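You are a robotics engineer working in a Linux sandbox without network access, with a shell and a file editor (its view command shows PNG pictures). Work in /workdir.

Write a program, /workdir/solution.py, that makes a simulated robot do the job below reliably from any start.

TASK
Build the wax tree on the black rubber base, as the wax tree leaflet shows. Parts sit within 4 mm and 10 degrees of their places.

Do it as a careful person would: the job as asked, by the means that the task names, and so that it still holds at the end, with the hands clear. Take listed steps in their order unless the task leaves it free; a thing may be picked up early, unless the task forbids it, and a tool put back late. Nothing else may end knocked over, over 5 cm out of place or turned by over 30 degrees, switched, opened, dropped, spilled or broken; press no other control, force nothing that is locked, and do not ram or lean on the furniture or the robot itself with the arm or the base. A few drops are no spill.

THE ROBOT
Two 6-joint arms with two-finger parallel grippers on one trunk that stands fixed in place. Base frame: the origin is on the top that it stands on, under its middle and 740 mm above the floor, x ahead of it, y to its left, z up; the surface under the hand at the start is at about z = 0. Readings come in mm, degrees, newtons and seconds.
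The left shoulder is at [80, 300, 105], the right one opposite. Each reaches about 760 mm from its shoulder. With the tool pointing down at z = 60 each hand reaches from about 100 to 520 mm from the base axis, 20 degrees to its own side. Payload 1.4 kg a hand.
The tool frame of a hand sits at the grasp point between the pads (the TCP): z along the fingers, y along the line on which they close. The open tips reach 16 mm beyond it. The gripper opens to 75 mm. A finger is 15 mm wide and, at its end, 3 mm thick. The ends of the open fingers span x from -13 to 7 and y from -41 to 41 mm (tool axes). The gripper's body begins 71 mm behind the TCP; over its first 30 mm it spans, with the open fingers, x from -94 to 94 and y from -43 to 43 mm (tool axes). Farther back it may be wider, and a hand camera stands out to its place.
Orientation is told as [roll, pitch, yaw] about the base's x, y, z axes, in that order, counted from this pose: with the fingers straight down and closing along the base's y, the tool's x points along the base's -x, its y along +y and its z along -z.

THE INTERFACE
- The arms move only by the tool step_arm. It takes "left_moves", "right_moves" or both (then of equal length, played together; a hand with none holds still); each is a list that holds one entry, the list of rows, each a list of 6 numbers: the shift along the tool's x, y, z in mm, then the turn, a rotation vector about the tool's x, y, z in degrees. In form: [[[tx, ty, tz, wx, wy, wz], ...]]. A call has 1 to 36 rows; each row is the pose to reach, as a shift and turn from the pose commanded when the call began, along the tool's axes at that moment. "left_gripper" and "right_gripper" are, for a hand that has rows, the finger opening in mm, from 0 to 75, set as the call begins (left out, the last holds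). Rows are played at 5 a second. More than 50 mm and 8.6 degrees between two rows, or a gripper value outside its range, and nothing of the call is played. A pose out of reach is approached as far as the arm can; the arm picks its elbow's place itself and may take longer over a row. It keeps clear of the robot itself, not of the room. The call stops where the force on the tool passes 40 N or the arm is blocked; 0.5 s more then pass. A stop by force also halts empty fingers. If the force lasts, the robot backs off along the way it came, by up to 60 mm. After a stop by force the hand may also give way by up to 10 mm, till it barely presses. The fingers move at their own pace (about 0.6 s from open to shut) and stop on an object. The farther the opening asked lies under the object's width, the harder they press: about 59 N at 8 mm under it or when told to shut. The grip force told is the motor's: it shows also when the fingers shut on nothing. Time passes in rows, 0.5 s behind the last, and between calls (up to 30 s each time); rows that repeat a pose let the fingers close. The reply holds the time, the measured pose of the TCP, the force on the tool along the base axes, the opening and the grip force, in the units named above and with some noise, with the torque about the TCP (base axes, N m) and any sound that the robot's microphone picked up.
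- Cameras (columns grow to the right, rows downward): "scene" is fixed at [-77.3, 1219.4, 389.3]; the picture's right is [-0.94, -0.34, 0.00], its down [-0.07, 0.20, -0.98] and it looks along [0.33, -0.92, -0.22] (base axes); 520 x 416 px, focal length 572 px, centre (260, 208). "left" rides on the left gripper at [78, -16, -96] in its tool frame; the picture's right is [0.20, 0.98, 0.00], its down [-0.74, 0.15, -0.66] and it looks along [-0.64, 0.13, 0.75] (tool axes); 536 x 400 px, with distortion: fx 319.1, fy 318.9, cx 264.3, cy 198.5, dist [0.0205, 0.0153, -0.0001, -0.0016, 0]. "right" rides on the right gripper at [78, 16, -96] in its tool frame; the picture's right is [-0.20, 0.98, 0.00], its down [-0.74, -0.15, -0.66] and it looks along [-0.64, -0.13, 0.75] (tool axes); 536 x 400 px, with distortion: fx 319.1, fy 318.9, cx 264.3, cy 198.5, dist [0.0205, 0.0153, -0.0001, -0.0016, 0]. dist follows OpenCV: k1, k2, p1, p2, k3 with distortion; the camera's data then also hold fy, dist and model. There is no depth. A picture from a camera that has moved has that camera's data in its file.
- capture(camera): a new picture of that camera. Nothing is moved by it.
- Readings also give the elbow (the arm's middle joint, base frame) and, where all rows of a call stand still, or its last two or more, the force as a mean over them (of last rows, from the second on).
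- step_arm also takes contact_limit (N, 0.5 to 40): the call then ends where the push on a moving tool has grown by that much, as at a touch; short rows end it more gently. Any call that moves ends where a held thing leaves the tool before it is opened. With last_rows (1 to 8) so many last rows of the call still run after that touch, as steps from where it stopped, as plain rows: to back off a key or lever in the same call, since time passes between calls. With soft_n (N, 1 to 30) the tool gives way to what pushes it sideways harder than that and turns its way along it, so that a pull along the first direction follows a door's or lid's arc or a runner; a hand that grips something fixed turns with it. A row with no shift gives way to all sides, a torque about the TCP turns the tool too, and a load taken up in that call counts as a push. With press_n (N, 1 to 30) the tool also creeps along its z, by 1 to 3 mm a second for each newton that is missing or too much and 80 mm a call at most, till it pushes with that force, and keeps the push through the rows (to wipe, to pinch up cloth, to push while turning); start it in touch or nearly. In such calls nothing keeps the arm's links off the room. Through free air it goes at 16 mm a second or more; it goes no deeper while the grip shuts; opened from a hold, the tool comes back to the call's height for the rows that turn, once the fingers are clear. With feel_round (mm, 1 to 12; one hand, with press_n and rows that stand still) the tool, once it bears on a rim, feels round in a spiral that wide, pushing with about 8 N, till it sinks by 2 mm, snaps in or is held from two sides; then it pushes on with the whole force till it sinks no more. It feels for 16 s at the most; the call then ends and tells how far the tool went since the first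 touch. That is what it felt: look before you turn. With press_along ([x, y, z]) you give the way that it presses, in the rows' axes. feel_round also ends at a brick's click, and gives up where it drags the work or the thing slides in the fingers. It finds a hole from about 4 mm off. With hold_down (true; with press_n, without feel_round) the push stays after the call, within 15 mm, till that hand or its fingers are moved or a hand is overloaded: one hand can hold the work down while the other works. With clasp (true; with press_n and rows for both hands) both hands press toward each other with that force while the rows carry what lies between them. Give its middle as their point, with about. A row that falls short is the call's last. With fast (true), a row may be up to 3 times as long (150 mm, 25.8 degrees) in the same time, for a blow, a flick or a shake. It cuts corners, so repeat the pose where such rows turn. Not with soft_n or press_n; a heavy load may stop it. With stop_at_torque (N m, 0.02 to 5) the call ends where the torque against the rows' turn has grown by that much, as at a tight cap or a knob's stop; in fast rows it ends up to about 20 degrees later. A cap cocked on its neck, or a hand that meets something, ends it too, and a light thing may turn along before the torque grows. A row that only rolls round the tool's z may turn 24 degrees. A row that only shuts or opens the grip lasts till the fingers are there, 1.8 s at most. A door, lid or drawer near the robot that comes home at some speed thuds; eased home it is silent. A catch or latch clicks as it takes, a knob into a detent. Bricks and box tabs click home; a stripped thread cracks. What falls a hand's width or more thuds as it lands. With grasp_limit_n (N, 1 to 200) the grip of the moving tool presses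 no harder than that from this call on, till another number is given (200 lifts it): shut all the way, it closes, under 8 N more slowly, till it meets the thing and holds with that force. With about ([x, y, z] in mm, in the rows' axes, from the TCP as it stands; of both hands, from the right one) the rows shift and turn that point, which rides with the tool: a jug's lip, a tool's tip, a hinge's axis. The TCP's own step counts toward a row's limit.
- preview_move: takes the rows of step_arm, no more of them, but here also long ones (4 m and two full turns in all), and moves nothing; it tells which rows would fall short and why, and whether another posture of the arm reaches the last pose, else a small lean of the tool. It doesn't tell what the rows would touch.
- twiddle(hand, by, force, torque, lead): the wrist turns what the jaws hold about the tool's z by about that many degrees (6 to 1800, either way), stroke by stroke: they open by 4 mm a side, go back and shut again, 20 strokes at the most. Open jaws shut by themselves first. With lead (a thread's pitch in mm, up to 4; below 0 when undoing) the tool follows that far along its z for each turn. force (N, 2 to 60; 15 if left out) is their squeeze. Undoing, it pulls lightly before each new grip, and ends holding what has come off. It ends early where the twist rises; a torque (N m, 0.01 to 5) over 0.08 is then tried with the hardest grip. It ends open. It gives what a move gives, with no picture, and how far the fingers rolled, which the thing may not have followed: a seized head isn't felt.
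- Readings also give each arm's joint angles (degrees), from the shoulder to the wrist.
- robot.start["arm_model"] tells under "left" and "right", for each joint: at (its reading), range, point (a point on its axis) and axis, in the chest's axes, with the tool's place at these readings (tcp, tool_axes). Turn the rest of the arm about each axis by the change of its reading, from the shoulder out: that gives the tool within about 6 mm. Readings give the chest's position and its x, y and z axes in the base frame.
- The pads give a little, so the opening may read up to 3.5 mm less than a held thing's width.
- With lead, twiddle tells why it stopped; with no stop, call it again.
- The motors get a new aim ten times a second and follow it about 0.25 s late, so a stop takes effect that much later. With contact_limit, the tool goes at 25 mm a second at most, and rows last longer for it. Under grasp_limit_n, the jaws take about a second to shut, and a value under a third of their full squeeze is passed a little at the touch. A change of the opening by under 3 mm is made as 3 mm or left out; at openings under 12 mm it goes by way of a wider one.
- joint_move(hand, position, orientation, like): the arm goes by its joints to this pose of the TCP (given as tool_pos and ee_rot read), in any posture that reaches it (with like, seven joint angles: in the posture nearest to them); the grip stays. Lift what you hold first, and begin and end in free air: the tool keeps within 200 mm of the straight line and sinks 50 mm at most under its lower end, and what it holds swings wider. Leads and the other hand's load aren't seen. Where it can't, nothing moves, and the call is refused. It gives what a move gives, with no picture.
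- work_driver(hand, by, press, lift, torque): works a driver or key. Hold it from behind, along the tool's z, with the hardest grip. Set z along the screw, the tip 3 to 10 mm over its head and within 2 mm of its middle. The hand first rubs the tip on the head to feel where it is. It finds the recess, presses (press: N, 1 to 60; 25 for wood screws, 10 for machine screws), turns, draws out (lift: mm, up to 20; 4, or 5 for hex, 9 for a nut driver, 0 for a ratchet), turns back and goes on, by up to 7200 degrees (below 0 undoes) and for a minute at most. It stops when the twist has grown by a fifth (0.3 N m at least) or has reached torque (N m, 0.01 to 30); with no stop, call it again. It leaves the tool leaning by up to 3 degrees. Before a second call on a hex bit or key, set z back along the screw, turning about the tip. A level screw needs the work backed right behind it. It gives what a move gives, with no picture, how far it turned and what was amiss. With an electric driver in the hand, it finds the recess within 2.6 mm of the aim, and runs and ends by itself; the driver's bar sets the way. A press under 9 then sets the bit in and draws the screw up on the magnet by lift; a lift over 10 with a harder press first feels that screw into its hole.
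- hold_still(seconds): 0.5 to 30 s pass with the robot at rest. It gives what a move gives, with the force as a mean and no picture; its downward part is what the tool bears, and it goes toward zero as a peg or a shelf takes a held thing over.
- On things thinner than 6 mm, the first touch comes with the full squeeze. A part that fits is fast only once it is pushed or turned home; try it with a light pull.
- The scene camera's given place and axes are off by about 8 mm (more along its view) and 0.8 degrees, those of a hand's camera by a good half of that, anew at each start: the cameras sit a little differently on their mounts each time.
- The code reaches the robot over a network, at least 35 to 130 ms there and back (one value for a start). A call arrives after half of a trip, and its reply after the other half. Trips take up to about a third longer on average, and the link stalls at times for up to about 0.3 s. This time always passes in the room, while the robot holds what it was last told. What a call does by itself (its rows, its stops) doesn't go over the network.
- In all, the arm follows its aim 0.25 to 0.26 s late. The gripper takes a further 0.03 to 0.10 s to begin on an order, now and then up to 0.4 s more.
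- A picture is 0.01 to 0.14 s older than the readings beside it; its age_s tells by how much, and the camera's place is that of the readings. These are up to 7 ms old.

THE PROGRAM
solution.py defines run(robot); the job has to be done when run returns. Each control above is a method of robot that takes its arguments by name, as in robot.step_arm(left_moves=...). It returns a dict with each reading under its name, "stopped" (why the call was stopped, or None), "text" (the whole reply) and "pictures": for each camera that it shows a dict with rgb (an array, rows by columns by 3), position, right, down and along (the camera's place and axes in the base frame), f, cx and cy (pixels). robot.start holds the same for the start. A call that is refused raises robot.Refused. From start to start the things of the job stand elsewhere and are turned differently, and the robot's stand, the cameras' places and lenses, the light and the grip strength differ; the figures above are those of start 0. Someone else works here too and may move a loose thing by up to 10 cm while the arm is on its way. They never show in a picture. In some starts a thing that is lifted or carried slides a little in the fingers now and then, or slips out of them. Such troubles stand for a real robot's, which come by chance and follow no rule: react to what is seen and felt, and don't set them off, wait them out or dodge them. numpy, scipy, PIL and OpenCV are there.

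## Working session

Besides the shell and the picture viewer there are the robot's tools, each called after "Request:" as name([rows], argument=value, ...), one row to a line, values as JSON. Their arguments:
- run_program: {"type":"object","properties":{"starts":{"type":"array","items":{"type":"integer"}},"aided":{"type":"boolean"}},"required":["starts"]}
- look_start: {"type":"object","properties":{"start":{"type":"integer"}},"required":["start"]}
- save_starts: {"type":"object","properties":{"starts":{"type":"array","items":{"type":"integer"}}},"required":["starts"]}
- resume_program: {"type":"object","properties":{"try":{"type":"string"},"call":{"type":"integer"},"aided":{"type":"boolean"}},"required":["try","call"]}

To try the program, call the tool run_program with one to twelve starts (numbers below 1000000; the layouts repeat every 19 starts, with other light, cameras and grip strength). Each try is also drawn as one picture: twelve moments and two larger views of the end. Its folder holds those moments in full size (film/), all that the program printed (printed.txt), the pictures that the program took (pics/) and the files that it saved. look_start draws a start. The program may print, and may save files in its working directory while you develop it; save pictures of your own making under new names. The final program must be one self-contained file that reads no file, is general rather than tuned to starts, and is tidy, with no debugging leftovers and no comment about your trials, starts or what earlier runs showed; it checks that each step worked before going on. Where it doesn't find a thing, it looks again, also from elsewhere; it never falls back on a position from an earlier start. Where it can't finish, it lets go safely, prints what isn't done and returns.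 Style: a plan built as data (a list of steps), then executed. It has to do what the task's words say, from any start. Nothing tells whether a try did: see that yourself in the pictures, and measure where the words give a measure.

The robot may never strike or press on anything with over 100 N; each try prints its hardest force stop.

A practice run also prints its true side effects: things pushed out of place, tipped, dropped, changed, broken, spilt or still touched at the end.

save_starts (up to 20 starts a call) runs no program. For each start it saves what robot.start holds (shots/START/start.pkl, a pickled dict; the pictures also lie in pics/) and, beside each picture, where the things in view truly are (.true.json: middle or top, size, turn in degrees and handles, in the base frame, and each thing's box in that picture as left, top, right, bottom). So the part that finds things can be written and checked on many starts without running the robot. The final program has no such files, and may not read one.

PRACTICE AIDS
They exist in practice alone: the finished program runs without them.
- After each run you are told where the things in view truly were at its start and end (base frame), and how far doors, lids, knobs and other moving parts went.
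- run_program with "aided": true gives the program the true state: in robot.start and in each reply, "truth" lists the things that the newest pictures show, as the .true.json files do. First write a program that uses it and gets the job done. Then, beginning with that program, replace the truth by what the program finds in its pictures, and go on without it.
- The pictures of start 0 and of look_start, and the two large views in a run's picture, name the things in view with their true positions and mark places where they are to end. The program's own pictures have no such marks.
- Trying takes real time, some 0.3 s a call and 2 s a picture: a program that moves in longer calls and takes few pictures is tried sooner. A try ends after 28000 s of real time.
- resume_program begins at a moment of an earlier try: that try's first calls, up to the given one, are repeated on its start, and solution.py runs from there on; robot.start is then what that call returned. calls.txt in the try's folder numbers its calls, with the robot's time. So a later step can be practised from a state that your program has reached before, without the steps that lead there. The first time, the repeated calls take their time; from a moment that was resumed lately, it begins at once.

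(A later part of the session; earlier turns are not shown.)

```bash
cd /workdir; cat src/d_*.py src/e_*.py
```

```text
# ---------------------------------------------------------------- what is believed

class Belief:
    """An extended Kalman filter; each frame owns some rows of its covariance."""

    def __init__(self):
        self.frames = []
        self.spread = np.zeros((0, 0))

    def add(self, frame, spread):
        frame.rows = len(self.spread) + np.arange(len(spread))
        self.frames.append(frame)
        self.spread = block_diag(self.spread, spread)

    def remove(self, frame):
        self.frames.remove(frame)
        self.spread = np.delete(np.delete(self.spread, frame.rows, 0), frame.rows, 1)
        for other in self.frames:
            if other.rows[0] > frame.rows[0]:
                other.rows = other.rows - len(frame.rows)

    def measure(self, sensitivity, surprise, noise):
        shared = sensitivity @ self.spread
        gain = np.linalg.solve(shared @ sensitivity.T + noise, shared).T
        self.spread -= gain @ shared
        self.spread = (self.spread + self.spread.T) / 2
        step = gain @ surprise
        for frame in self.frames:
            frame.correct(step[frame.rows])


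class Frame:
    """An uncertain pose that rides on another frame, or on the table if it has no parent."""

    def __init__(self, belief, parent, pose, spread):
        self.belief, self.parent, self.pose = belief, parent, pose
        self.effect = np.eye(6)
        belief.add(self, spread)

    def correct(self, step):
        self.pose = self.pose @ motion(step)

    def place(self):
        return self.parent.place() @ self.pose if self.parent else self.pose

    def sensitivity(self):
        """How this frame moves, in its own axes, with each unknown of the filter."""
        if self.parent:
            rates = adjoint(inv(self.pose)) @ self.parent.sensitivity()
        else:
            rates = np.zeros((6, len(self.belief.spread)))
        rates[:, self.rows] += self.effect
        return rates

    def seen_from(self, other):
        """This frame's pose in another one, and that pose's sensitivity."""
        if other is None:
            return self.place(), self.sensitivity()
        pose = inv(other.place()) @ self.place()
        return pose, self.sensitivity() - adjoint(inv(pose)) @ other.sensitivity()

    def loosen(self, spread):
        self.belief.spread[np.ix_(self.rows, self.rows)] += spread

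    def attach(self, parent):
        self.pose, rates = self.seen_from(parent)
        self.parent = parent
        spread = self.belief.spread
        spread[self.rows] = rates @ spread
        spread[:, self.rows] = spread @ rates.T


class Tool(Frame):
    """The tool's true pose. A joint is off by a fixed angle, by its give and its play under load, and by chance."""

    CHANCE = np.array([0.12, 0.07, 0.07, 0.09, 0.09, 0.1])

    def __init__(self, belief, foot):
        sigmas = np.r_[2, 1, 1, 2.5, 2.5, 4, [0.02] * 3, [0.05] * 3, [0.1] * 6, self.CHANCE]
        super().__init__(belief, foot, np.eye(4), variance(sigmas))
        self.errors = np.outer([0, -0.05, -0.08, 0], np.ones(6))
        self.joints, self.causes = np.zeros(6), np.ones((4, 6))

    def offset(self):
        return (self.errors * self.causes).sum(0)

    def correct(self, step):
        self.errors += step.reshape(4, 6)
        self.pose = forward(self.joints + self.offset())[0]

    def doubt(self):
        self.loosen(variance(np.r_[[0.03] * 6, [0] * 12, self.CHANCE]))

    def follow(self, joints, aim):
        """Takes the joints' readings after a move."""
        load = weight_torque(joints) / STIFFNESS + aim - joints
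        self.joints, self.causes[1], self.causes[2] = joints, load, np.tanh(load / 0.3)
        self.errors[3] = 0
        chance, spread = self.rows[18:], self.belief.spread
        spread[chance] = 0
        spread[:, chance] = 0
        self.loosen(variance(np.r_[[0.015] * 6, [0] * 12, self.CHANCE]))
        self.pose = forward(joints + self.offset())[0]
        self.effect = np.tile(jacobian(joints + self.offset()), 4) * self.causes.ravel()


class Thing(Frame):
    """A part of the kit. It lies loose, rides on a tool, or sits on another thing."""

    APART = np.cos(13 * RAD)

    def __init__(self, belief, name, pose, spread):
        super().__init__(belief, None, pose, spread)
        self.name = name
        self.sights, self.misses = [], []  # directions, well apart, in which it was seen, and has been missed since
        self.tries = []  # the tool's poses on it in which a hand has set out to take it

    @property
    def kind(self):
        return KINDS[self.name]

    @property
    def proven(self):
        return self.parent is not None or len(self.sights) > 1

    def note(self, directions, eye):
        way = unit(self.middle() - eye)
        if all(way @ before < self.APART for before in directions):
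            directions.append(way)

    def stack(self):
        """This thing and those that it sits on."""
        return [self] + (self.parent.stack() if isinstance(self.parent, Thing) else [])

    def middle(self):
        return carry(self.place(), self.kind.shape.middle)

    def balls(self):
        return np.c_[carry(self.place(), self.kind.balls[:, :3]), self.kind.balls[:, 3]]
# ---------------------------------------------------------------- pictures

COLOURS = {  # the hues at which a likeness sets in, is full, wanes and ends; the saturations at which it sets in and is full
    'red': ((338, 348, 369, 380), (0.15, 0.5)), 'pink': ((285, 315, 345, 356), (0.07, 0.3)),
    'yellow': ((33, 43, 62, 80), (0.15, 0.55)), 'green': ((60, 95, 155, 185), (0.07, 0.33)),
    'blue': ((180, 205, 245, 300), (0.12, 0.4))}

Solid = namedtuple('Solid', 'colour shape pose')
Fit = namedtuple('Fit', 'pose information pull share count')


class Lens:
    def __init__(self, data):
        self.focal = np.array([data['f'], data.get('fy', data['f'])])
        self.centre = np.array([data['cx'], data['cy']]) - 0.4
        self.distortion = np.array(data.get('dist', np.zeros(5)), float)
        self.size = np.array(data['rgb'].shape[1::-1])

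    def pixels(self, points):
        x, y = np.moveaxis(points[..., :2] / np.maximum(points[..., 2:], 1), -1, 0)
        k1, k2, p1, p2, k3 = self.distortion
        r = np.minimum(x * x + y * y, 1.5)
        swell = 1 + r * (k1 + r * (k2 + r * k3)) + np.clip(2 * p1 * y + 2 * p2 * x, -0.02, 0.02)
        return np.stack([x * swell + p2 * r, y * swell + p1 * r], -1) * self.focal + self.centre

    def ray(self, pixel):
        ray = Z.copy()
        for _ in range(4):
            ray[:2] += (pixel - self.pixels(ray)) / self.focal
        return ray

    def shows(self, pixels, margin):
        return ((pixels > margin) & (pixels < self.size - 1 - margin)).all(-1)

    def paint(self, solids):
        canvas = np.zeros(self.size[::-1], np.uint8)
        for _, shape, pose in solids:
            points = carry(pose, shape.points)
            corners = (8 * self.pixels(points)).astype(np.int32)
            for piece in shape.pieces:
                if points[piece, 2].min() > 15:
                    cv2.fillConvexPoly(canvas, cv2.convexHull(corners[piece]), 1, shift=3)
        return canvas


def grown(mask, pixels):
    return cv2.dilate(mask, cv2.getStructuringElement(cv2.MORPH_ELLIPSE, (2 * pixels + 1,) * 2))


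def sample(image, pixels):
    return cv2.remap(image, pixels.astype(np.float32), None, cv2.INTER_LINEAR, borderMode=cv2.BORDER_REPLICATE)


class Picture(Lens):
    """A picture in which solids, posed in the camera's frame, are fitted by their outlines."""

    def __init__(self, data):
        super().__init__(data)
        tints = unit(data['rgb'][::8, ::8].reshape(-1, 3) + 1.0) * 3 ** 0.5
        greys = tints[np.argsort(np.ptp(tints, axis=1))[:len(tints) * 3 // 4]]
        self.rgb = (data['rgb'] / np.median(greys, axis=0)).astype(np.float32)
        hue, saturation, value = cv2.split(cv2.cvtColor(cv2.GaussianBlur(self.rgb, (0, 0), 0.7), cv2.COLOR_RGB2HSV))
        chroma = saturation * value
        self.grey = chroma < 0.22 * value
        self.likeness = {'black': -4 * np.log(value + 10)}
        self.masks = {'black': np.float32((value < 0.42 * np.percentile(value[::4, ::4], 70)) & (chroma < 16))}
        for colour, (hues, (pale, full)) in COLOURS.items():
            by_hue = np.interp(range(361), hues, (0, 1, 1, 0), period=360).astype(np.float32)[hue.astype(int)]
            self.likeness[colour] = by_hue * np.clip((chroma / (value + 8) - pale) / (full - pale), 0, 1)
            self.masks[colour] = np.float32(self.likeness[colour] > 0.55)

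    def contour(self, solid, others):
        """The points of a solid's outline, in its own frame, that stand out clearly, and their normals."""
        colour, shape, pose = solid
        points, normals = shape.outline(inv(pose)[:3, 3], (2 + shape.radius / 50) / self.focal[0])
        seen = carry(pose, points)
        keep = np.flatnonzero((seen[:, 2] > 25) & self.shows(self.pixels(seen), 5))
        for other in [solid] + others:
            sight, outward = unit(seen[keep]), normals[keep] @ pose[:3, :3].T / self.focal[0]
            rays = unit(np.vstack([sight + pixels * outward for pixels in (0.3, 2.5, -2)]))
            eye = inv(other.pose)
            reach = other.shape.hit(eye[:3, 3], rays @ eye[:3, :3].T).reshape(3, -1)
            hidden = (reach < norm(seen[keep], axis=1)).any(0) & (other is not solid)
            blends = np.isfinite(reach[:2]).any(0) & (other.colour == colour)
            keep = keep[~hidden & ~blends]
        return points[keep], normals[keep]

    def project(self, pose, points, normals):
        """Pixels and normals of outline points, and how far each moves along its normal as the solid moves."""
        seen = carry(pose, points)
        pixels = self.pixels(seen)
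        outward = unit(self.pixels(seen + 0.1 * normals @ pose[:3, :3].T) - pixels)
        scaled = outward * self.focal
        slope = np.c_[scaled, -(scaled * seen[:, :2]).sum(1) / seen[:, 2]] / seen[:, 2:] @ pose[:3, :3]
        return pixels, outward, np.c_[slope, np.cross(points, slope) * RAD]

    def edges(self, colour, pixels, outward, reach):
        """How far along each normal the colour ends, and whether it does so within reach."""
        def profile(image, start, steps):
            return sample(image, pixels[:, None] + outward[:, None] * (start[:, None] + steps)[..., None])

        steps = np.arange(-reach - 2, reach + 2.1, 0.5)
        middles, start = steps[2:-2], np.zeros(len(pixels))
        if colour == 'black':
            inside = -np.sqrt(profile(self.rgb, start, steps).mean(2)) / 5
        else:
            inside = profile(self.likeness[colour], start, steps)
        drop = inside[:, :-4] - inside[:, 4:]
        offset, found = middles[(drop * (2 * reach + 1 - np.abs(middles))).argmax(1)], drop.max(1) > 0.18
        steps = np.arange(-2.5, 2.6, 0.5)
        for _ in range(2):
            colours = profile(self.rgb, offset, steps)
            colours *= (colours / (colours.mean((1, 2), keepdims=True) + 1)) ** 0.4 / 1.4  # blur favours the bright side
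            if colour != 'black':
                colours -= 0.8 * colours.mean(2, keepdims=True)
            contrast = colours[:, 0] - colours[:, -1]
            fall = np.maximum(((colours[:, :-2] - colours[:, 2:]) * unit(contrast)[:, None]).sum(2), 0) ** 3 + 1e-6
            offset = offset + fall @ steps[1:-1] / fall.sum(1)
        return offset + (0.15 if colour == 'black' else 0.07), found & (norm(contrast, axis=1) > 12)

    def search(self, solid, points, normals, spread):
        """The pose, among those that the covariance allows, at which the outline best encloses the colour."""
        pixels, outward, rates = self.project(solid.pose, points, normals)
        drift = np.stack([self.pixels(carry(solid.pose @ motion(step), points)) - pixels for step in np.eye(6)])
        few = slice(None, None, 1 + len(points) // 90)
        root = np.linalg.cholesky(spread)
        doubt = norm(rates @ root, axis=1).mean()
        draws = np.random.default_rng(0).normal(size=(1500, 6))
        draws[0] = 0
        best = np.zeros(6)
        for scale, count in (1.3, 1500), (0.5, 600), (0.2, 300), (0.1, 200):
            blur = np.clip(doubt * scale / 6, 0.8, 5)
            mask = cv2.GaussianBlur(self.likeness[solid.colour], (0, 0), blur)
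            tried = best + scale * draws[:count]
            moved = pixels[few] + np.tensordot(tried @ root.T, drift[:, few], 1)
            step = (1 + blur) * outward[few]
            score = np.clip(sample(mask, moved - step) - sample(mask, moved + step), -0.5, 1).mean(1)
            best = tried[np.argmax(score - 0.004 * (tried ** 2).sum(1))]
        return solid.pose @ motion(root @ best)

    def fit(self, solid, spread, others, search=False):
        """Fits a solid whose pose is known up to a covariance. Gives None if too little of it is in view."""
        spread = spread + 1e-6 * np.eye(6)
        prior, pose = inv(spread), solid.pose
        points, normals = self.contour(solid, others)
        if search and len(points) >= 14:
            pose = self.search(solid, points, normals, spread)
        traced = solid.pose
        for reach in (5, 4, 3, 2, 2) if search else (4, 3, 2):
            if np.abs(six_of(inv(traced) @ pose)).max() > 2:
                traced = pose
                points, normals = self.contour(solid._replace(pose=pose), others)
            if len(points) < 14:
                return None
            pixels, outward, rates = self.project(pose, points, normals)
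            offset, found = self.edges(solid.colour, pixels, outward, reach)
            weight = found / (1 + (offset / (0.12 * reach ** 2)) ** 2) / 0.5 ** 2
            rates, gone = np.c_[rates, np.ones(len(rates))], six_of(inv(solid.pose) @ pose)
            table = (rates.T * weight) @ np.c_[rates, offset + rates[:, :6] @ gone]
            table = table[:6] - np.outer(table[:6, 6], table[6]) / (table[6, 6] + 0.15 ** -2)  # edges share a bias
            information, pull = table[:, :6], table[:, 7]
            step = np.linalg.solve(information + prior, pull)
            pose = solid.pose @ motion(step)
        hits = found & (np.abs(offset - rates[:, :6] @ (step - gone)) < 1)
        shaded = (sample(self.rgb, (pixels - 2 * outward)[None])[0].max(1) < 40) & (solid.colour != 'black')
        return Fit(pose, information, pull, hits.mean() / (1 - min(np.mean(shaded & ~hits), 0.2)), len(points))

    def match(self, solid, evidence, box):
        """Slides a solid's silhouette over a box of the picture. Gives the best score, up to 1, and that shift."""
        silhouette = self.paint([solid])
        x, y, width, height = cv2.boundingRect(silhouette)
        left, top, box_width, box_height, area = box
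        if not 0.35 * area < cv2.countNonZero(silhouette) < 2.5 * area:
            return 0, np.zeros(2)
        inside = np.pad(silhouette[y:y + height, x:x + width], 4)
        rim = grown(inside, 4) - grown(inside, 1)
        kernel = (inside / inside.sum() - rim / rim.sum()).astype(np.float32)
        size = np.maximum([box_width, box_height], [width, height]) + np.abs([box_width - width, box_height - height]) + 16
        corner = np.array([left + box_width // 2, top + box_height // 2]) - size // 2
        window = cv2.warpAffine(evidence, np.c_[np.eye(2), -corner], tuple(size.tolist()))
        _, score, _, at = cv2.minMaxLoc(cv2.matchTemplate(window, kernel, cv2.TM_CCORR))
        return score, corner + at + 4 - (x, y)
```

```bash
cd /workdir; cat src/f_*.py src/g_*.py
```

```text
# ---------------------------------------------------------------- moving an arm

class Arm:
    KICK = np.array([2, 1.45, 1.4, 1.35, 1.5, 1.35])  # a jerk of one row stirs a joint at this many times its friction
    YIELD = np.array([0.45, 0.65, 0.65, 0.45, 0.4, 0.4])  # and the joint follows this share of the rest
    FINEST = np.array([0.08, 0.2, 0.2, 0.06, 0.06, 0.06])  # give or take this much

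    def __init__(self, robot, side, belief):
        self.robot, self.side, self.stand = robot, side, shift(FEET[side])
        data = robot.start['pictures'][side]
        eye = shift(data['position'])
        eye[:3, :3] = Rotation.from_matrix(np.c_[data['right'], data['down'], data['along']]).as_matrix()
        self.foot = Frame(belief, None, self.stand, variance([2, 2, 3, 0.7, 0.9, 0.01]))
        self.tool = Tool(belief, self.foot)
        self.camera = Frame(belief, self.tool, inv(self.told(robot.start)) @ eye, variance([3, 3, 5, 0.4, 0.4, 0.4]))
        self.lens = Lens(data)
        self.kicks, self.drags = np.array([self.KICK, self.KICK]), np.ones((2, 6))
        self.held, self.deliveries, self.finger_fits = None, 0, 0
        self.aim = inverse(inv(self.stand) @ self.told(robot.start))
        self.read(robot.start)

    def told(self, reply):
        pose = shift(reply[f'{self.side}_tool_pos'])
        pose[:3, :3] = Rotation.from_euler('xyz', reply[f'{self.side}_ee_rot'], degrees=True).as_matrix()
        return pose @ FINGERS_DOWN

    def read(self, reply):
        """Takes the joints from their own readings and from the tool's, which together are finer than either."""
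        self.angles, self.opening = list(reply[f'{self.side}_joint angles']), reply[f'{self.side}_opening']
        self.force = np.array(reply[f'{self.side}_contact_force'])
        mirror = 1 if self.side == 'right' else -1
        rough = (np.delete(self.angles, 2) - [0, 0, 0, 0, 90, 0]) * [mirror, 1, 1, 1, -mirror, mirror]
        weights = np.repeat([0.3, 0.75], 3)
        miss = six_of(inv(self.stand @ forward(rough)[0]) @ self.told(reply)) * weights
        rates = jacobian(rough) * weights[:, None]
        self.joints = rough + np.linalg.solve(rates.T @ rates + np.eye(6), rates.T @ miss)
        self.tool.follow(self.joints, self.aim)

    def solve(self, poses):
        """The readings at which the tool truly has these poses."""
        return inverse(inv(self.foot.place()) @ poses) - self.tool.offset()

    def poses(self, joints):
        return self.foot.place() @ forward(joints + self.tool.offset())[0]

    def rates(self, point):
        """How a point of the tool moves and turns, along the table's axes, for a degree of each joint."""
        frame = self.tool.place() @ shift(point)
        return adjoint(shift(-frame[:3, 3]) @ self.tool.place()) @ jacobian(self.joints + self.tool.offset())

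    def solids(self):
        tool = self.tool.place()
        fingers = [Solid('black', shape, tool @ shift(side * self.opening / 2 * Y)) for side, shape in FINGERS.items()]
        return fingers + [Solid('black', PALM, tool)]

    def settle(self):
        """Sets the aim to where the arm is, so that rows count from a known pose."""
        pose = self.stand @ forward(self.joints)[0]
        angles = Rotation.from_matrix((pose @ FINGERS_DOWN)[:3, :3]).as_euler('xyz', degrees=True)
        self.aim = self.joints
        try:
            self.read(self.robot.joint_move(hand=self.side, position=pose[:3, 3].tolist(), orientation=angles.tolist(),
                                            like=self.angles))
        except self.robot.Refused:
            print(f'The {self.side} arm goes on from where it is read.')

    def play(self, rows, opening=None, **options):
        """Plays rows of joint angles, with more rows between those that lie too far apart."""
        rows = np.vstack([self.aim, *rows])
        poses = forward(rows)[0]
        steps = six_of(inv(poses[:-1]) @ poses[1:])
        parts = 1 + np.maximum(norm(steps[:, :3], axis=1) / 47, norm(steps[:, 3:], axis=1) / 8.2).astype(int)
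        rows = np.vstack([np.linspace(a, b, n + 1)[1:] for a, b, n in zip(rows, rows[1:], parts)])
        if opening is not None:
            options[f'{self.side}_gripper'] = float(opening)
        for chunk in np.array_split(rows, -(-len(rows) // 36)):
            moves = six_of(inv(forward(self.aim)[0]) @ forward(chunk)[0])
            reply = self.robot.step_arm(**{f'{self.side}_moves': [moves.tolist()]}, **options)
            self.aim = chunk[-1]
            self.read(reply)
            if reply['stopped']:
                self.settle()
                raise Trouble(f"the {self.side} arm was stopped: {reply['stopped']}")

    def grip(self, opening, **options):
        self.play([self.aim] * 2, opening, **options)

    def lead(self, joints, way):
        """How far the aim has to be ahead of joints that are to move in a way."""
        back, forth = friction(joints) * self.drags
        return np.where(way > 0, forth, -back) * (way != 0)

    def course(self, goal, pace, straight):
        """The rows that lead to a posture, on the shortest way for the joints or for the tool."""
        way = goal - self.joints
        poses = forward(np.linspace(self.joints, goal, 9))[0]
        steps = 8 * six_of(inv(poses[:-1]) @ poses[1:])
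        count = 2 + int(max(norm(steps[:, :3], axis=1).max() / 26, norm(steps[:, 3:], axis=1).max() / 5) / pace)
        halfway = inverse(poses[0] @ motion(six_of(inv(poses[0]) @ poses[-1]) / 2))
        bow = 4 * (halfway - self.joints - way / 2) * straight
        shares = (1 - np.cos(np.linspace(0, np.pi, count + 1)[1:, None])) / 2
        slopes = way + (1 - 2 * shares) * bow
        return self.joints + shares * (way + (1 - shares) * bow) + self.lead(goal, slopes * (np.abs(slopes) > 0.3))

    def glide(self, goal, opening=None, pace=1.0, straight=False):
        """Goes to a posture, and learns from where the joints stop how much they drag."""
        rows = self.course(goal, pace, straight)
        self.play([rows, rows[-1], goal], opening)
        short, lead = goal - self.joints, rows[-1] - goal
        if np.abs(short).max() > 3:
            self.settle()
            raise Trouble(f'the {self.side} arm fell short')
        lesson = np.clip(short * lead / (lead ** 2 + 0.01), -0.4, 0.4)
        self.drags = np.clip(self.drags + 0.2 * lesson * [lead < 0, lead > 0], 0.5, 2)

    def lift(self, height):
        self.glide(raised(self.joints, height), pace=0.4, straight=True)

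    def press(self, goal, point, force):
        """Goes to a posture nearby and bears down at a point of the tool. Then it lets up and stays where it is."""
        lead = -force * self.rates(point)[2] / (1000 * RAD * STIFFNESS)
        rows = self.course(goal, 0.15, False)
        self.play([rows, rows[-1] + lead / 2] + [rows[-1] + lead] * 2)
        self.play([self.joints])

    def sink(self, point, depth):
        """Lowers a point of the tool by the shoulder alone, on a known arc, while friction locks the other joints."""
        self.nudge(-SHOULDER * depth / self.rates(point)[2, 1])

    def nudge(self, change):
        """Turns joints by a little. Small turns are made as jerks, whose size is learnt from how far the joints follow."""
        start, sign, size = self.joints, np.sign(change), np.abs(change)
        jerked, which = size < 0.6, ((sign > 0).astype(int), np.arange(6))
        lag, lead = friction(start)[which], self.lead(start, change * ~jerked)
        first = np.where(jerked, sign * (self.kicks[which] * lag + size / self.YIELD), lead + 0.7 * change)
        self.play([start + row for row in [first] + [lead + change] * (0 if jerked.all() else 3) + [change]])
        followed = (self.joints - start) * sign
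        lesson = np.clip(0.4 * (size - followed) / self.YIELD, -0.3, 0.3) / lag + 0.08 * (followed < 0.04)
        self.kicks[which] = np.clip(self.kicks[which] + lesson * jerked * (size > 0), 0.8, 2.8)

    def strictness(self, point, tolerance):
        """Like `rates`, in tolerances; a shift sideways counts as it will be when the shoulder has made up the height."""
        rates = self.rates(point)
        slant = rates[:, 1] / rates[2, 1] * [1, 1, 0, 1, 1, 1]
        return (rates - np.outer(slant, rates[2])) / np.array(tolerance)[:, None]

    def mend(self, goal, rates):
        """Nudges the arm toward a posture, by those few joints that promise the most. Tells whether any did."""
        error = rates @ (goal - self.joints)
        chosen = grid(*[(0, 1)] * 6)
        changes = chosen * (np.linalg.pinv(rates * chosen[:, None]) @ error)
        scatter = chosen * np.clip(0.06 + 0.35 * np.abs(changes), self.FINEST, 0.25) * norm(rates, axis=0)
        change = changes[np.argmin(((error - changes @ rates.T) ** 2 + scatter ** 2).sum(1))]
        if leeway(self.joints + change) < 0:
            raise Trouble(f'the {self.side} arm does not reach that far')
        if change.any():
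            self.nudge(change / max(1, np.abs(change).max() / 4))
        return change.any()
# ---------------------------------------------------------------- seeing

class Ground:
    """A map of where the table has been seen to be bare. Elsewhere there may be boards, blocks and bars."""

    CELL, CLUTTER = 8, 18
    XS, YS = np.arange(0, 680, CELL), np.arange(-520, 760, CELL)
    POINTS = grid(XS, YS, [0])

    def __init__(self):
        self.bare, self.margins = np.zeros((2, len(self.POINTS)))

    def note(self, picture, camera, hidden):
        seen = carry(inv(camera), self.POINTS)
        pixels = picture.pixels(seen)
        shown = picture.shows(pixels, 1) & (seen[:, 2] > 1) & (norm(seen, axis=1) < min(2.5 * camera[2, 3], 450))
        column, row = pixels[shown].round().astype(int).T
        self.bare[shown] += 0.5 * (1 - hidden[row, column]) * (picture.grey[row, column] - self.bare[shown])
        bare = np.uint8(self.bare > 0.3).reshape(len(self.XS), -1)
        self.margins = self.CELL * cv2.distanceTransform(bare, cv2.DIST_L2, 5).ravel()

    def height(self, points):
        """How high the clutter may be under each point."""
        cells = ((points - self.POINTS[0]) / self.CELL).round().astype(int)
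        margins = self.margins[np.ravel_multi_index((cells[..., 0], cells[..., 1]), (len(self.XS), len(self.YS)), 'clip')]
        return np.interp(margins, (self.CELL / 2, 2 * self.CELL), (self.CLUTTER, 0))


class World:
    """The arms and the things that their cameras have found."""

    BOARD_TOP = 14
    SHOVE = [4, 4, 0.05, 0.1, 0.1, 6]  # how a thing may move on the table,
    WOBBLE = [0.3, 0.3, 0.6, 3, 3, 4]  # in its seat,
    SLIDE = [3, 0.5, 3, 3, 9, 3]  # and in the fingers, along the tool's axes

    def __init__(self, robot):
        self.robot, self.belief, self.ground, self.things = robot, Belief(), Ground(), []
        self.arms = [Arm(robot, side, self.belief) for side in FEET]
        self.losses = []  # where things have gone missing
        self.bearings = []  # directions in which the right camera has seen things that the left one found

    def oriented(self, arm):
        """Whether an arm knows its place well enough not to take a pattern for its neighbour."""
        return arm is self.arms[0] or len(self.bearings) > 2

    def other(self, arm):
        return self.arms[arm is self.arms[0]]

    def loose(self, name):
        """The things of a name that lie on their own and were seen there from two places."""
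        return [thing for thing in self.things if thing.name == name and not thing.parent and thing.proven]

    def borne(self, thing):
        return [other for other in self.things if thing in other.stack()[1:]]

    @staticmethod
    def slide(thing, sigmas):
        """The covariance for a held thing that shifts and turns between the pads, along the tool's axes."""
        effect = adjoint(inv(thing.pose) @ shift(PINCH))
        return effect @ variance(sigmas) @ effect.T

    def jolt(self, thing):
        """The covariance for how a thing may have moved on its own, if it is not where it was."""
        if isinstance(thing.parent, Tool):
            return self.slide(thing, self.SLIDE)
        if thing.parent:
            return variance(self.WOBBLE)
        steady = not thing.kind.foot and lean(thing.pose) < 30
        return level_variance(thing.pose, self.SHOVE) + (not steady) * variance(self.WOBBLE)

    def forget(self, thing):
        if thing in self.things:
            self.losses += [thing.middle()] * thing.proven
            self.things.remove(thing)
            self.belief.remove(thing)

    def solids(self, arm):
        """The solids of the hands, and of each thing that may be in view, in the frame of an arm's camera."""
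        back = inv(arm.camera.place())

        def in_view(solid):
            middle = carry(solid.pose, solid.shape.middle)
            return (np.abs(middle[:2]) < middle[2] * arm.lens.centre / arm.lens.focal + 1.3 * solid.shape.radius).all()

        hands = [solid._replace(pose=back @ solid.pose) for each in self.arms for solid in each.solids()]
        things = {thing: Solid(thing.kind.colour, thing.kind.shape, back @ thing.place()) for thing in self.things}
        return list(filter(in_view, hands)), {thing: solid for thing, solid in things.items() if in_view(solid)}

    def capture(self, arm):
        return Picture(self.robot.capture(camera=arm.side)['pictures'][arm.side])

    def learn(self, rates, fit, floor):
        """The measurement that a fit amounts to, where it is no better than a floor; and how surprising it is."""
        strength, axes = np.linalg.eigh(fit.information)
        axes, strength = axes[:, strength > 1e-3].T, strength[strength > 1e-3]
        sensitivity, surprise = axes @ rates, axes @ fit.pull / strength
        noise = np.diag(1 / strength) + axes @ floor @ axes.T
        oddness = surprise @ np.linalg.solve(sensitivity @ self.belief.spread @ sensitivity.T + noise, surprise)
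        return (sensitivity, surprise, noise), oddness

    def find_fingers(self, picture, arm):
        """Finds how a camera sits on its hand from the outline of the fingers."""
        pieces = [shape.points[piece] + side * arm.opening / 2 * Y for side, shape in FINGERS.items() for piece in shape.pieces]
        pose, rates = arm.tool.seen_from(arm.camera)
        roots = Solid('black', Shape([grid((-90, 5), (-80, 80), (-42, -100))]), pose)
        fit = picture.fit(Solid('black', Shape(pieces), pose), rates @ self.belief.spread @ rates.T, [roots], True)
        if fit and fit.share > 0.72:
            self.belief.measure(*self.learn(rates, fit, variance([0.3] * 3 + [0.25] * 3))[0])
            arm.finger_fits += 1

    def look(self, arm, explore=False):
        """Takes a picture and brings the belief up to date. Tells for the things that it could judge whether they are there."""
        picture = self.capture(arm)
        if arm.finger_fits < 3 and arm.opening > 70:
            self.find_fingers(picture, arm)
        eye, oriented = arm.camera.place()[:3, 3], self.oriented(arm)
        ranges = {thing: norm(thing.middle() - eye) for thing in self.solids(arm)[1] if oriented or not thing.kind.foot}
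        near = sorted((thing for thing in ranges if ranges[thing] < 450), key=ranges.get)[:None if explore else 16]
        near.sort(key=lambda thing: (not thing.proven, len(thing.misses), ranges[thing] / thing.kind.shape.radius ** 0.5))
        verdicts = {}
        for thing in near:
            verdict = self.track(picture, arm, thing, list(filter(verdicts.get, verdicts)))
            if verdict is not None:
                verdicts[thing] = verdict
                self.judge(thing, verdict, eye)
            if verdict and not oriented:
                thing.note(self.bearings, eye)
        for older, thing in itertools.combinations(list(self.things), 2):
            double = thing.kind.colour == older.kind.colour and not thing.proven and not older.misses
            if double and norm(thing.middle() - older.middle()) < 0.7 * older.kind.shape.radius:
                self.forget(thing)
        if oriented:
            hands, things = self.solids(arm)
            known = grown(picture.paint(hands + [solid for thing, solid in things.items() if not thing.misses]), 2)
            self.ground.note(picture, arm.camera.place(), known)
        if oriented and explore:
            self.discover(picture, arm, 1 - known)
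            self.follow_base(picture, arm)
        return verdicts

    def judge(self, thing, seen, eye):
        """Notes whether a thing was seen. One that is missed from several sides is gone, unless what bears it has moved."""
        if seen:
            thing.misses.clear()
            thing.note(thing.sights, eye)
        elif not any(below.misses for below in thing.stack()[1:]):
            thing.note(thing.misses, eye)
            if len(thing.misses) > thing.proven + bool(thing.parent) and not self.borne(thing) and not isinstance(thing.parent, Tool):
                self.forget(thing)

    def follow_base(self, picture, arm):
        """If the base has turned up elsewhere, moves the tree there and turns it till its colours agree with a picture."""
        bases = self.loose('base')
        if len(bases) < 2 or not bases[0].misses:
            return
        old, new = bases[0], bases[-1]
        new.pose = shift(new.pose[:3, 3] - old.pose[:3, 3]) @ old.pose
        tree, seen = self.borne(old), inv(arm.camera.place()) @ new.pose

        def agreement(yaw):
            solids = [Solid(thing.kind.colour, thing.kind.shape, seen @ turn(yaw * Z) @ inv(old.pose) @ thing.place()) for thing in tree]
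            return sum(cv2.mean(picture.likeness[solid.colour], picture.paint([solid]))[0] for solid in solids) - abs(yaw) / 3000

        new.pose = new.pose @ turn(max(range(-180, 180, 4), key=agreement) * Z)
        for thing in tree:
            thing.misses.clear()
            if thing.parent is old:
                thing.parent = new
        self.forget(old)

    def hiding(self, arm, thing):
        """The solids that may hide some of a thing."""
        hands, things = self.solids(arm)
        solids = hands + [solid for other, solid in things.items() if other is not thing]
        place = thing.place()
        if thing.kind.foot and place[2, 3] < self.BOARD_TOP and lean(place) < 30:
            solids.append(Solid('wood', BOARD, inv(arm.camera.place()) @ shift(place[:3, 3] * [1, 1, 0])))
        return solids

    def track(self, picture, arm, thing, seen):
        """Fits a thing in a picture that has shown others. Gives whether it is there, or None if the picture cannot tell."""
        kind = thing.kind
        pose, rates = thing.seen_from(arm.camera)
        solid, others = Solid(kind.colour, kind.shape, pose), self.hiding(arm, thing)
        spread, sight = rates @ self.belief.spread @ rates.T, inv(pose)[:3, 3]
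        scale = picture.focal[0] / norm(sight)
        fit = picture.fit(solid, spread, others, search=scale * (np.diag(spread) @ [1, 1, 1, 0.3, 0.3, 0]) ** 0.5 > 3)
        if fit is None or fit.count < 0.45 * scale * kind.shape.radius:
            return None
        plain = fit.count > 1.2 * scale * kind.shape.radius and scale > 0.9
        movable = list(itertools.takewhile(lambda each: each not in seen, thing.stack()))
        if fit.share < 0.8:
            jolts = sum(rates[:, each.rows] @ self.jolt(each) @ rates[:, each.rows].T for each in movable)
            second = picture.fit(solid, 3 * spread + jolts, others, search=True)
            if second and second.share > max(fit.share + 0.1, 0.72) and second.count > 0.7 * fit.count:
                fit = second
        if fit.share < (0.62 if thing.proven else 0.75):
            return False if plain and fit.share < 0.5 else None
        floor = variance([0.05, 0.05, 0.05, 0.25, 0.25, 0.4 if kind.period else 1000]) + shift_variance(0.002 * sight)
        for boldness in 0.3, 1, 4:
            measurement, oddness = self.learn(rates, fit, floor)
            if oddness < 25:
                break
            for each in movable:
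                each.loosen(boldness * self.jolt(each))
            if not seen:
                arm.tool.doubt()
            if not thing.proven:
                thing.sights.clear()
        self.belief.measure(*measurement)
        return True

    def discover(self, picture, arm, free):
        """Tries to explain each patch of colour that no known thing accounts for."""
        for colour, mask in picture.masks.items():
            mask = cv2.morphologyEx(mask, cv2.MORPH_CLOSE, np.ones((9, 9))) if colour == 'black' else mask
            patches = cv2.morphologyEx(mask.astype(np.uint8) * free, cv2.MORPH_OPEN, np.ones((9, 9) if colour == 'black' else (1, 1)))
            boxes = cv2.connectedComponentsWithStats(patches)[2][1:]
            for box in sorted(boxes[boxes[:, 4] > 70].tolist(), key=lambda box: -box[4])[:8]:
                for score, name, pose in self.guesses(picture, arm, colour, (mask - 0.5) * free, box)[:2]:
                    if score > 0.5 and self.admit(picture, arm, name, pose):
                        break

    @staticmethod
    def resting_poses(kind):
        """The ways in which a kind stands or lies on the table or on a board, each at many headings."""
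        yield [shift(kind.foot * Z) @ turn(yaw * Z) for yaw in range(0, kind.period % 360 or 1, 12)]
        for tilt, roll in kind.lying:
            pose = turn(tilt * X) @ turn(roll * Z)
            pose[2, 3] = -carry(pose, kind.shape.points)[:, 2].min()
            yield [turn(yaw * Z) @ pose for yaw in range(0, 360, 15)]

    def guesses(self, picture, arm, colour, evidence, box):
        """For each way of resting, the pose that best explains a patch, as (score, name, pose); the best comes first."""
        camera, found = arm.camera.place(), []

        def put(pose, shape, pixel):
            middle, ray = carry(pose, shape.middle), camera[:3, :3] @ picture.ray(pixel)
            reach = np.clip((middle[2] - camera[2, 3]) / min(ray[2], -0.01), 60, 480)
            return shift((camera[:3, 3] + reach * ray - middle) * [1, 1, 0]) @ pose

        def slid(pose, shape):
            solid = Solid(colour, shape, inv(camera) @ pose)
            score, move = picture.match(solid, evidence, box)
            return score, put(pose, shape, picture.pixels(carry(solid.pose, shape.middle)) + move)

        centre = np.array(box[:2]) + np.array(box[2:4]) / 2
        if -430 * unit(camera[:3, :3] @ picture.ray(centre))[2] < camera[2, 3] - 30:
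            return found
        for name, kind in KINDS.items():
            for poses in self.resting_poses(kind) if kind.colour == colour else ():
                score, pose = max((slid(put(pose, kind.shape, centre), kind.shape) for pose in poses), key=lambda pair: pair[0])
                if score > 0.3:
                    score, pose = slid(pose, kind.shape)
                    found.append((score - 0.05 * (lean(pose) > 30), name, pose))
        return sorted(found, key=lambda guess: -guess[0])

    def admit(self, picture, arm, name, pose):
        """Adds a thing if its outline fits near a guessed pose."""
        kind, camera = KINDS[name], arm.camera.place()
        resting = [0.15, 0.3, 0.3] if lean(pose) < 30 else [9, 14, 14]
        thing = Thing(self.belief, name, pose, level_variance(pose, [4, 4, *resting, 10]))
        self.things.append(thing)
        seen, rates = thing.seen_from(arm.camera)
        sight, others = inv(seen)[:3, 3], self.hiding(arm, thing)
        sight = sight / (pose[2, :3] @ sight)
        height = pose[2, :3] @ (rates @ self.belief.spread @ rates.T)[:3, :3] @ pose[2, :3]
        spread = level_variance(pose, [2, 2, 0.1, resting[1] + 1, resting[2] + 1, 10]) + height * shift_variance(sight)
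        fit = picture.fit(Solid(kind.colour, kind.shape, seen), spread, others, search=True)
        scale = picture.focal[0] / norm(pose[:3, 3] - camera[:3, 3])
        if fit is None or fit.share < 0.75 or fit.count < 1.1 * scale * kind.shape.radius:
            self.forget(thing)
            return False
        thing.loosen(level_variance(pose, [60, 60, 0, 0, 0, 20]))
        self.belief.measure(*self.learn(rates, fit, variance([0.3, 0.3, 0.3, 1, 1, 2 if kind.period else 1000])
                                        + shift_variance(2 * sight))[0])
        thing.note(thing.sights, camera[:3, 3])
        return True
```

```bash
cd /workdir; cat src/h_*.py
```

```text
# ---------------------------------------------------------------- getting about

def posture(reach, height, yaw, tilt):
    return inverse(shift(reach * X) @ grasp_pose(height, yaw, tilt))


def view_postures():
    ahead = np.array([posture(*choice) for choice in grid(range(130, 560, 60), range(70, 330, 50), (-50, -25, 0, 25, 50),
                                                           range(-20, 71, 15))])
    ahead = ahead[leeway(ahead) > 4]
    swings = np.random.default_rng(0).uniform(0, 20, len(ahead))
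    return np.vstack([ahead + np.outer(swings + first, SWING) for first in range(-120, 120, 20)])


TUCKED, ALOFT, VIEWS = posture(150, 180, 0, 14), posture(300, 340, 0, 55), view_postures()
MAST = np.array([(-0.25 * z, 0, z, 55) for z in range(20, 500, 60)])
COLUMNS = np.array([(x, y, z, 45) for x, y, _ in FEET.values() for z in (20, 60, 100)])
HAND_BALLS = np.array([(85, 0, -100, 30), (35, 0, -110, 30), (-45, 0, -130, 50), (-85, 0, -166, 45)]
                      + [(x, side * y, z, r) for side in (-1, 1)
                         for x, y, z, r in [(-5, 38, -2, 20), (-20, 35, -45, 40), (-60, 30, -75, 45)]])
HAND_WIRE, FINGER_WIRES = HAND.wire(60), {side: shape.wire(25) for side, shape in FINGERS.items()}
TABLE = grid(range(0, 620, 40), range(-480, 740, 40), [20])


class Pilot(World):
    """Moves the arms clear of all things, and points their cameras."""

    LEAFLET_FOOT = 460  # till the leaflet is found, it is taken to stand right behind the parts and all across the table
    OTHER_JOB = (300, 450)  # tall things may stand this far ahead, and this far to the right of the base
    MOST_VIEWS = 45

    def __init__(self, robot):
        super().__init__(robot)
        self.dice = np.random.default_rng(0)

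    @staticmethod
    def arm_balls(arm, joints=None):
        joints = arm.joints if joints is None else joints
        knots = carry(arm.foot.place(), forward(joints)[1])
        links = np.vstack([np.linspace(a, b, 6) for a, b in zip(knots, knots[1:])])
        return np.r_[np.c_[links, np.full(len(links), 50)], np.c_[carry(arm.poses(joints), HAND_BALLS[:, :3]), HAND_BALLS[:, 3]]]

    def obstacles(self, skipped=None):
        return np.vstack([MAST, COLUMNS] + [thing.balls() for thing in self.things if thing is not skipped])

    @staticmethod
    def load_balls(arm):
        if not arm.held:
            return np.zeros((0, 4))
        return np.c_[carry(arm.held.pose, arm.held.kind.balls[:, :3]), arm.held.kind.balls[:, 3]]

    def clearance(self, arm, joints, opening, balls, load=True):
        """For each posture, the distance of hand, load and forearm from the nearest of some balls; 60 at the most."""
        local = carry(inv(arm.poses(joints)), balls[:, :3])
        near = (np.abs(local - [-8, 0, -75]) - balls[:, 3:] < [172, 130, 185]).all(-1)
        points, gaps = local[near], np.full(near.shape, np.inf)
        folded = np.c_[points[:, 0], np.abs(points[:, 1]) - opening / 2, points[:, 2]]
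        from_fingers = np.maximum(FINGERS[1].distance(folded), norm(np.maximum(folded * [1, -1, 1] - [6.4, 0, 15], 0), axis=1))
        gaps[near] = np.min([from_fingers, HAND.distance(points)]
                            + [norm(points - ball[:3], axis=1) - ball[3] for ball in self.load_balls(arm) if load], axis=0)
        _, elbow, pitch, side = np.moveaxis(carry(arm.foot.place(), forward(joints)[1]), 1, 0)
        for knot in side, pitch, (elbow + 2 * pitch) / 3, (2 * elbow + pitch) / 3:
            gaps = np.minimum(gaps, norm(knot[:, None] - balls[:, :3], axis=-1) - 45)
        return np.minimum((gaps - balls[:, 3]).min(1), 60)

    def corners(self, arm, joints, opening, load=True):
        fingers = [wire + side * opening / 2 * Y for side, wire in FINGER_WIRES.items()]
        balls = [ball[:3] + ball[3] * np.r_[np.eye(3), -np.eye(3)] for ball in self.load_balls(arm) if load]
        return carry(arm.poses(joints), np.vstack(fingers + balls + [HAND_WIRE]))

    def room(self, corners):
        """How far hands are from the leaflet, from where the next job may be, and from the robot's back."""
        x, y, z = np.moveaxis(corners, -1, 0)
        leaflet = (corners - self.LEAFLET_FOOT * X) @ SHEET[:3, 2]
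        for found in self.loose('leaflet')[-1:]:
            leaflet = LEAFLET.distance(carry(inv(found.pose), corners.reshape(-1, 3))).reshape(x.shape)
        base = max([thing.pose[1, 3] for thing in self.loose('base')], default=FEET['left'][1])
        other_job = np.maximum(self.OTHER_JOB[0] - x, y - base + self.OTHER_JOB[1])
        return np.minimum(np.minimum(leaflet, other_job), x + 120).min(-1)

    def route(self, arm, goal, opening, balls):
        """The postures through which the way to a goal is short and clear, and many postures along that way."""
        ends = np.array([arm.joints, goal])
        stops = list(ends)
        for joints in *ends, ends.mean(0):
            stops += [joints + share * (toward - joints) * (1 - SWING) for toward in (ALOFT, TUCKED) for share in (0.2, 0.5, 1)]
            stops += [raised(joints, 40), raised(joints, 100), joints + 20 * SWING, joints - 20 * SWING, joints - 15 * SHOULDER]
        stops = np.array(stops)
        counts = 2 + (norm((stops[:, None] - stops) * [1, 1, 1, 0.7, 0.5, 0.3], axis=-1) / 2).astype(int)

        def margins(way):
            corners = self.corners(arm, way, opening)
            return np.c_[self.clearance(arm, way, opening, balls), corners[..., 2].min(1) - Ground.CLUTTER - 6,
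                         self.room(corners), 4 * leeway(way)]

        def risk(way):
            left = margins(way)
            return np.inf if (left < least).any() else (np.maximum(28 - left[:, :3], 0) ** 2).sum() / 15

        costs, ways, least = counts + 5.0, {}, np.minimum(margins(ends).min(0), 12) - 4
        while True:
            before, legs, last = dijkstra(costs, indices=0, return_predecessors=True)[1], [], 1
            if before[last] < 0:
                raise Trouble(f'the {arm.side} arm has no free way')
            while last:
                legs.insert(0, (before[last], last))
                last = before[last]
            if all(leg in ways for leg in legs):
                return [stops[last] for _, last in legs], np.vstack([ways[leg] for leg in legs])
            for leg in set(legs) - set(ways):
                ways[leg] = np.linspace(*stops[list(leg)], counts[leg])
                costs[leg] += risk(ways[leg])

    def drive(self, arm, goal, opening=None):
        """Takes an arm to a posture, round the things and the other arm."""
        balls = np.r_[self.obstacles(arm.held), self.arm_balls(self.other(arm))]
        for joints in self.route(arm, goal, max(arm.opening, opening or 0), balls)[0]:
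            arm.glide(joints, opening)

    def travel(self, arm, goal, opening=None):
        """Takes an arm to a posture; the other arm folds up and swings aside first if it is in the way."""
        other, width = self.other(arm), max(arm.opening, opening or 0)
        way = np.vstack([self.route(arm, goal, width, self.obstacles(arm.held))[1], raised(goal, -50)])

        def gap(joints):
            return self.clearance(arm, way, width, self.arm_balls(other, joints)).min()

        if gap(other.joints) < 50:
            self.drive(other, max(TUCKED + np.outer([0, 30, 60, 90], SWING) * np.sign(other.stand[1, 3]), key=gap))
        self.drive(arm, goal, opening)

    @staticmethod
    def in_sight(arm, views, points, radius):
        """For each posture and point: whether a ball there is in plain view past the open fingers, and the way to it."""
        cameras, lens = arm.poses(views) @ arm.camera.pose, arm.lens
        back = inv(arm.camera.pose)
        hand = [Solid('black', shape, back @ shift(side * 37.5 * Y)) for side, shape in FINGERS.items()]
        free = cv2.distanceTransform(np.pad(1 - lens.paint(hand + [Solid('black', PALM, back)]), 1), cv2.DIST_L2, 3)
        seen = carry(inv(cameras).astype(np.float32), points.astype(np.float32))
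        pixels = seen[..., :2] / np.maximum(seen[..., 2:], 1) * lens.focal + lens.centre + 1
        column, row = np.moveaxis(np.clip(pixels, 0, lens.size + 1).astype(int), -1, 0)
        return free[row, column] * seen[..., 2] > radius * lens.focal[0], points - cameras[:, None, :3, 3]

    def coverage(self, arm, views, things):
        """How well, from 0 to 1, each posture shows each spot of the table, and each of some things from a new side."""
        plain, ways = self.in_sight(arm, views, np.vstack([TABLE] + [thing.middle() for thing in things]), 22)
        far = norm(ways, axis=-1)
        shares = plain * np.clip((420 - far) / 130, 0, 1) * np.clip(-2.5 * ways[..., 2] / far - 0.8, 0, 1)
        for i, thing in enumerate(things, len(TABLE)):
            for before in thing.misses + thing.sights * (not thing.proven) if self.oriented(arm) else self.bearings:
                shares[:, i] *= ways[:, i] @ before < (Thing.APART - 0.02) * far[:, i]
        return shares

    def best_view(self, arm, views, merits, balls):
        """The posture of the highest merit that is well clear of all things, and that merit."""
        for batch in np.array_split(np.argsort(-merits)[:1500], 15):
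            corners = self.corners(arm, views[batch], 75)
            clear = (self.clearance(arm, views[batch], 75, balls) > 40) & (self.room(corners) > 25)
            for i in batch[clear & (corners[..., 2].min(1) > 85) & (merits[batch] > 0)][:1]:
                return merits[i], views[i]
        return 0, None

    def survey(self, found):
        """Looks over the table till `found()` holds and no thing is in doubt; first where things were lost or are known to be."""
        fresh = np.ones(len(TABLE))
        for _ in range(self.MOST_VIEWS):
            doubtful = [thing for thing in self.things if (thing.misses or not thing.proven) and len(thing.misses) < 3
                        and not isinstance(thing.parent, Tool) and not any(below.misses for below in thing.stack()[1:])]
            if found() and not any(thing.proven for thing in doubtful) and all(map(self.oriented, self.arms)):
                break
            landmarks = [thing for thing in self.things if thing.proven and not thing.kind.foot]
            anchors = self.losses or [thing.middle() for thing in self.things if thing.proven] or [self.arms[0].tool.place()[:3, 3]]
            away = norm((TABLE[:, None] - anchors)[..., :2], axis=-1).min(1)
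            weights = np.r_[fresh / (1 + (away / 130) ** 4) * (not found()), [3 + 12 * thing.proven for thing in doubtful]]
            options = []
            for arm in self.arms if self.loose('base') else self.arms[:1]:
                stride = norm((VIEWS - arm.joints) * [1, 1, 1, 0.5, 0.5, 0.3], axis=1)
                some = (stride > 12) & (self.dice.random(len(VIEWS)) < 0.33)
                if self.oriented(arm):
                    merits = self.coverage(arm, VIEWS[some], doubtful) @ weights * (0.3 if arm.held else 1)
                else:
                    merits = self.coverage(arm, VIEWS[some], landmarks)[:, len(TABLE):].sum(1) * 30
                balls = np.r_[self.obstacles(arm.held), self.arm_balls(self.other(arm), TUCKED)]
                options.append((*self.best_view(arm, VIEWS[some], merits / (1 + (stride[some] / 70) ** 2), balls), arm))
            merit, view, arm = max(options, key=lambda option: option[0])
            if not merit:
                break
            self.travel(arm, view, None if arm.held else 75)
            covered = self.coverage(arm, arm.joints[None], doubtful)[0] * self.oriented(arm)
            verdicts = self.look(arm, explore=True)
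            fresh *= 1 - 0.8 * covered[:len(TABLE)]
            for thing, share in zip(doubtful, covered[len(TABLE):]):
                if share > 0.5 and thing not in verdicts:
                    self.judge(thing, False, arm.camera.place()[:3, 3])
        for thing in [thing for thing in self.things if not thing.proven]:
            self.forget(thing)
        if found():
            self.losses.clear()

    def watch(self, arm, point, goal):
        """Brings the other camera to where it sees a point from the side while an arm works there; gives its arm or none."""
        other = self.other(arm)
        views = np.vstack([other.joints, VIEWS])
        plain, ways = (a[:, 0] for a in self.in_sight(other, views, point[None], 42))
        far, sight = norm(ways, axis=1), unit(point - (arm.poses(goal) @ arm.camera.pose)[:3, 3])
        merits = plain * norm(np.cross(unit(ways), sight), axis=1) ** 2 / np.maximum(far, 220)
        solids = [solid._replace(pose=arm.poses(goal) @ inv(arm.tool.place()) @ solid.pose) for solid in arm.solids()]
        solids += [Solid('', thing.kind.shape, thing.place()) for thing in self.things if thing is not arm.held]
        for spot in point, point + 12 * Z:
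            hidden = np.zeros(plain.sum(), bool)
            for _, shape, pose in solids:
                hidden |= np.isfinite(shape.hit(carry(inv(pose), spot), -unit(ways[plain]) @ pose[:3, :3]))
            merits[plain] *= 1 - 0.5 * hidden
        merits /= 1 + norm(views - other.joints, axis=1) ** 0.5 / 25
        balls = np.r_[self.obstacles(), self.arm_balls(arm), self.arm_balls(arm, goal)]
        merit, view = self.best_view(other, views, merits, balls)
        if merit and norm(view - other.joints) > 0:
            self.drive(other, view, 75)
        return [other] if merit else []
```

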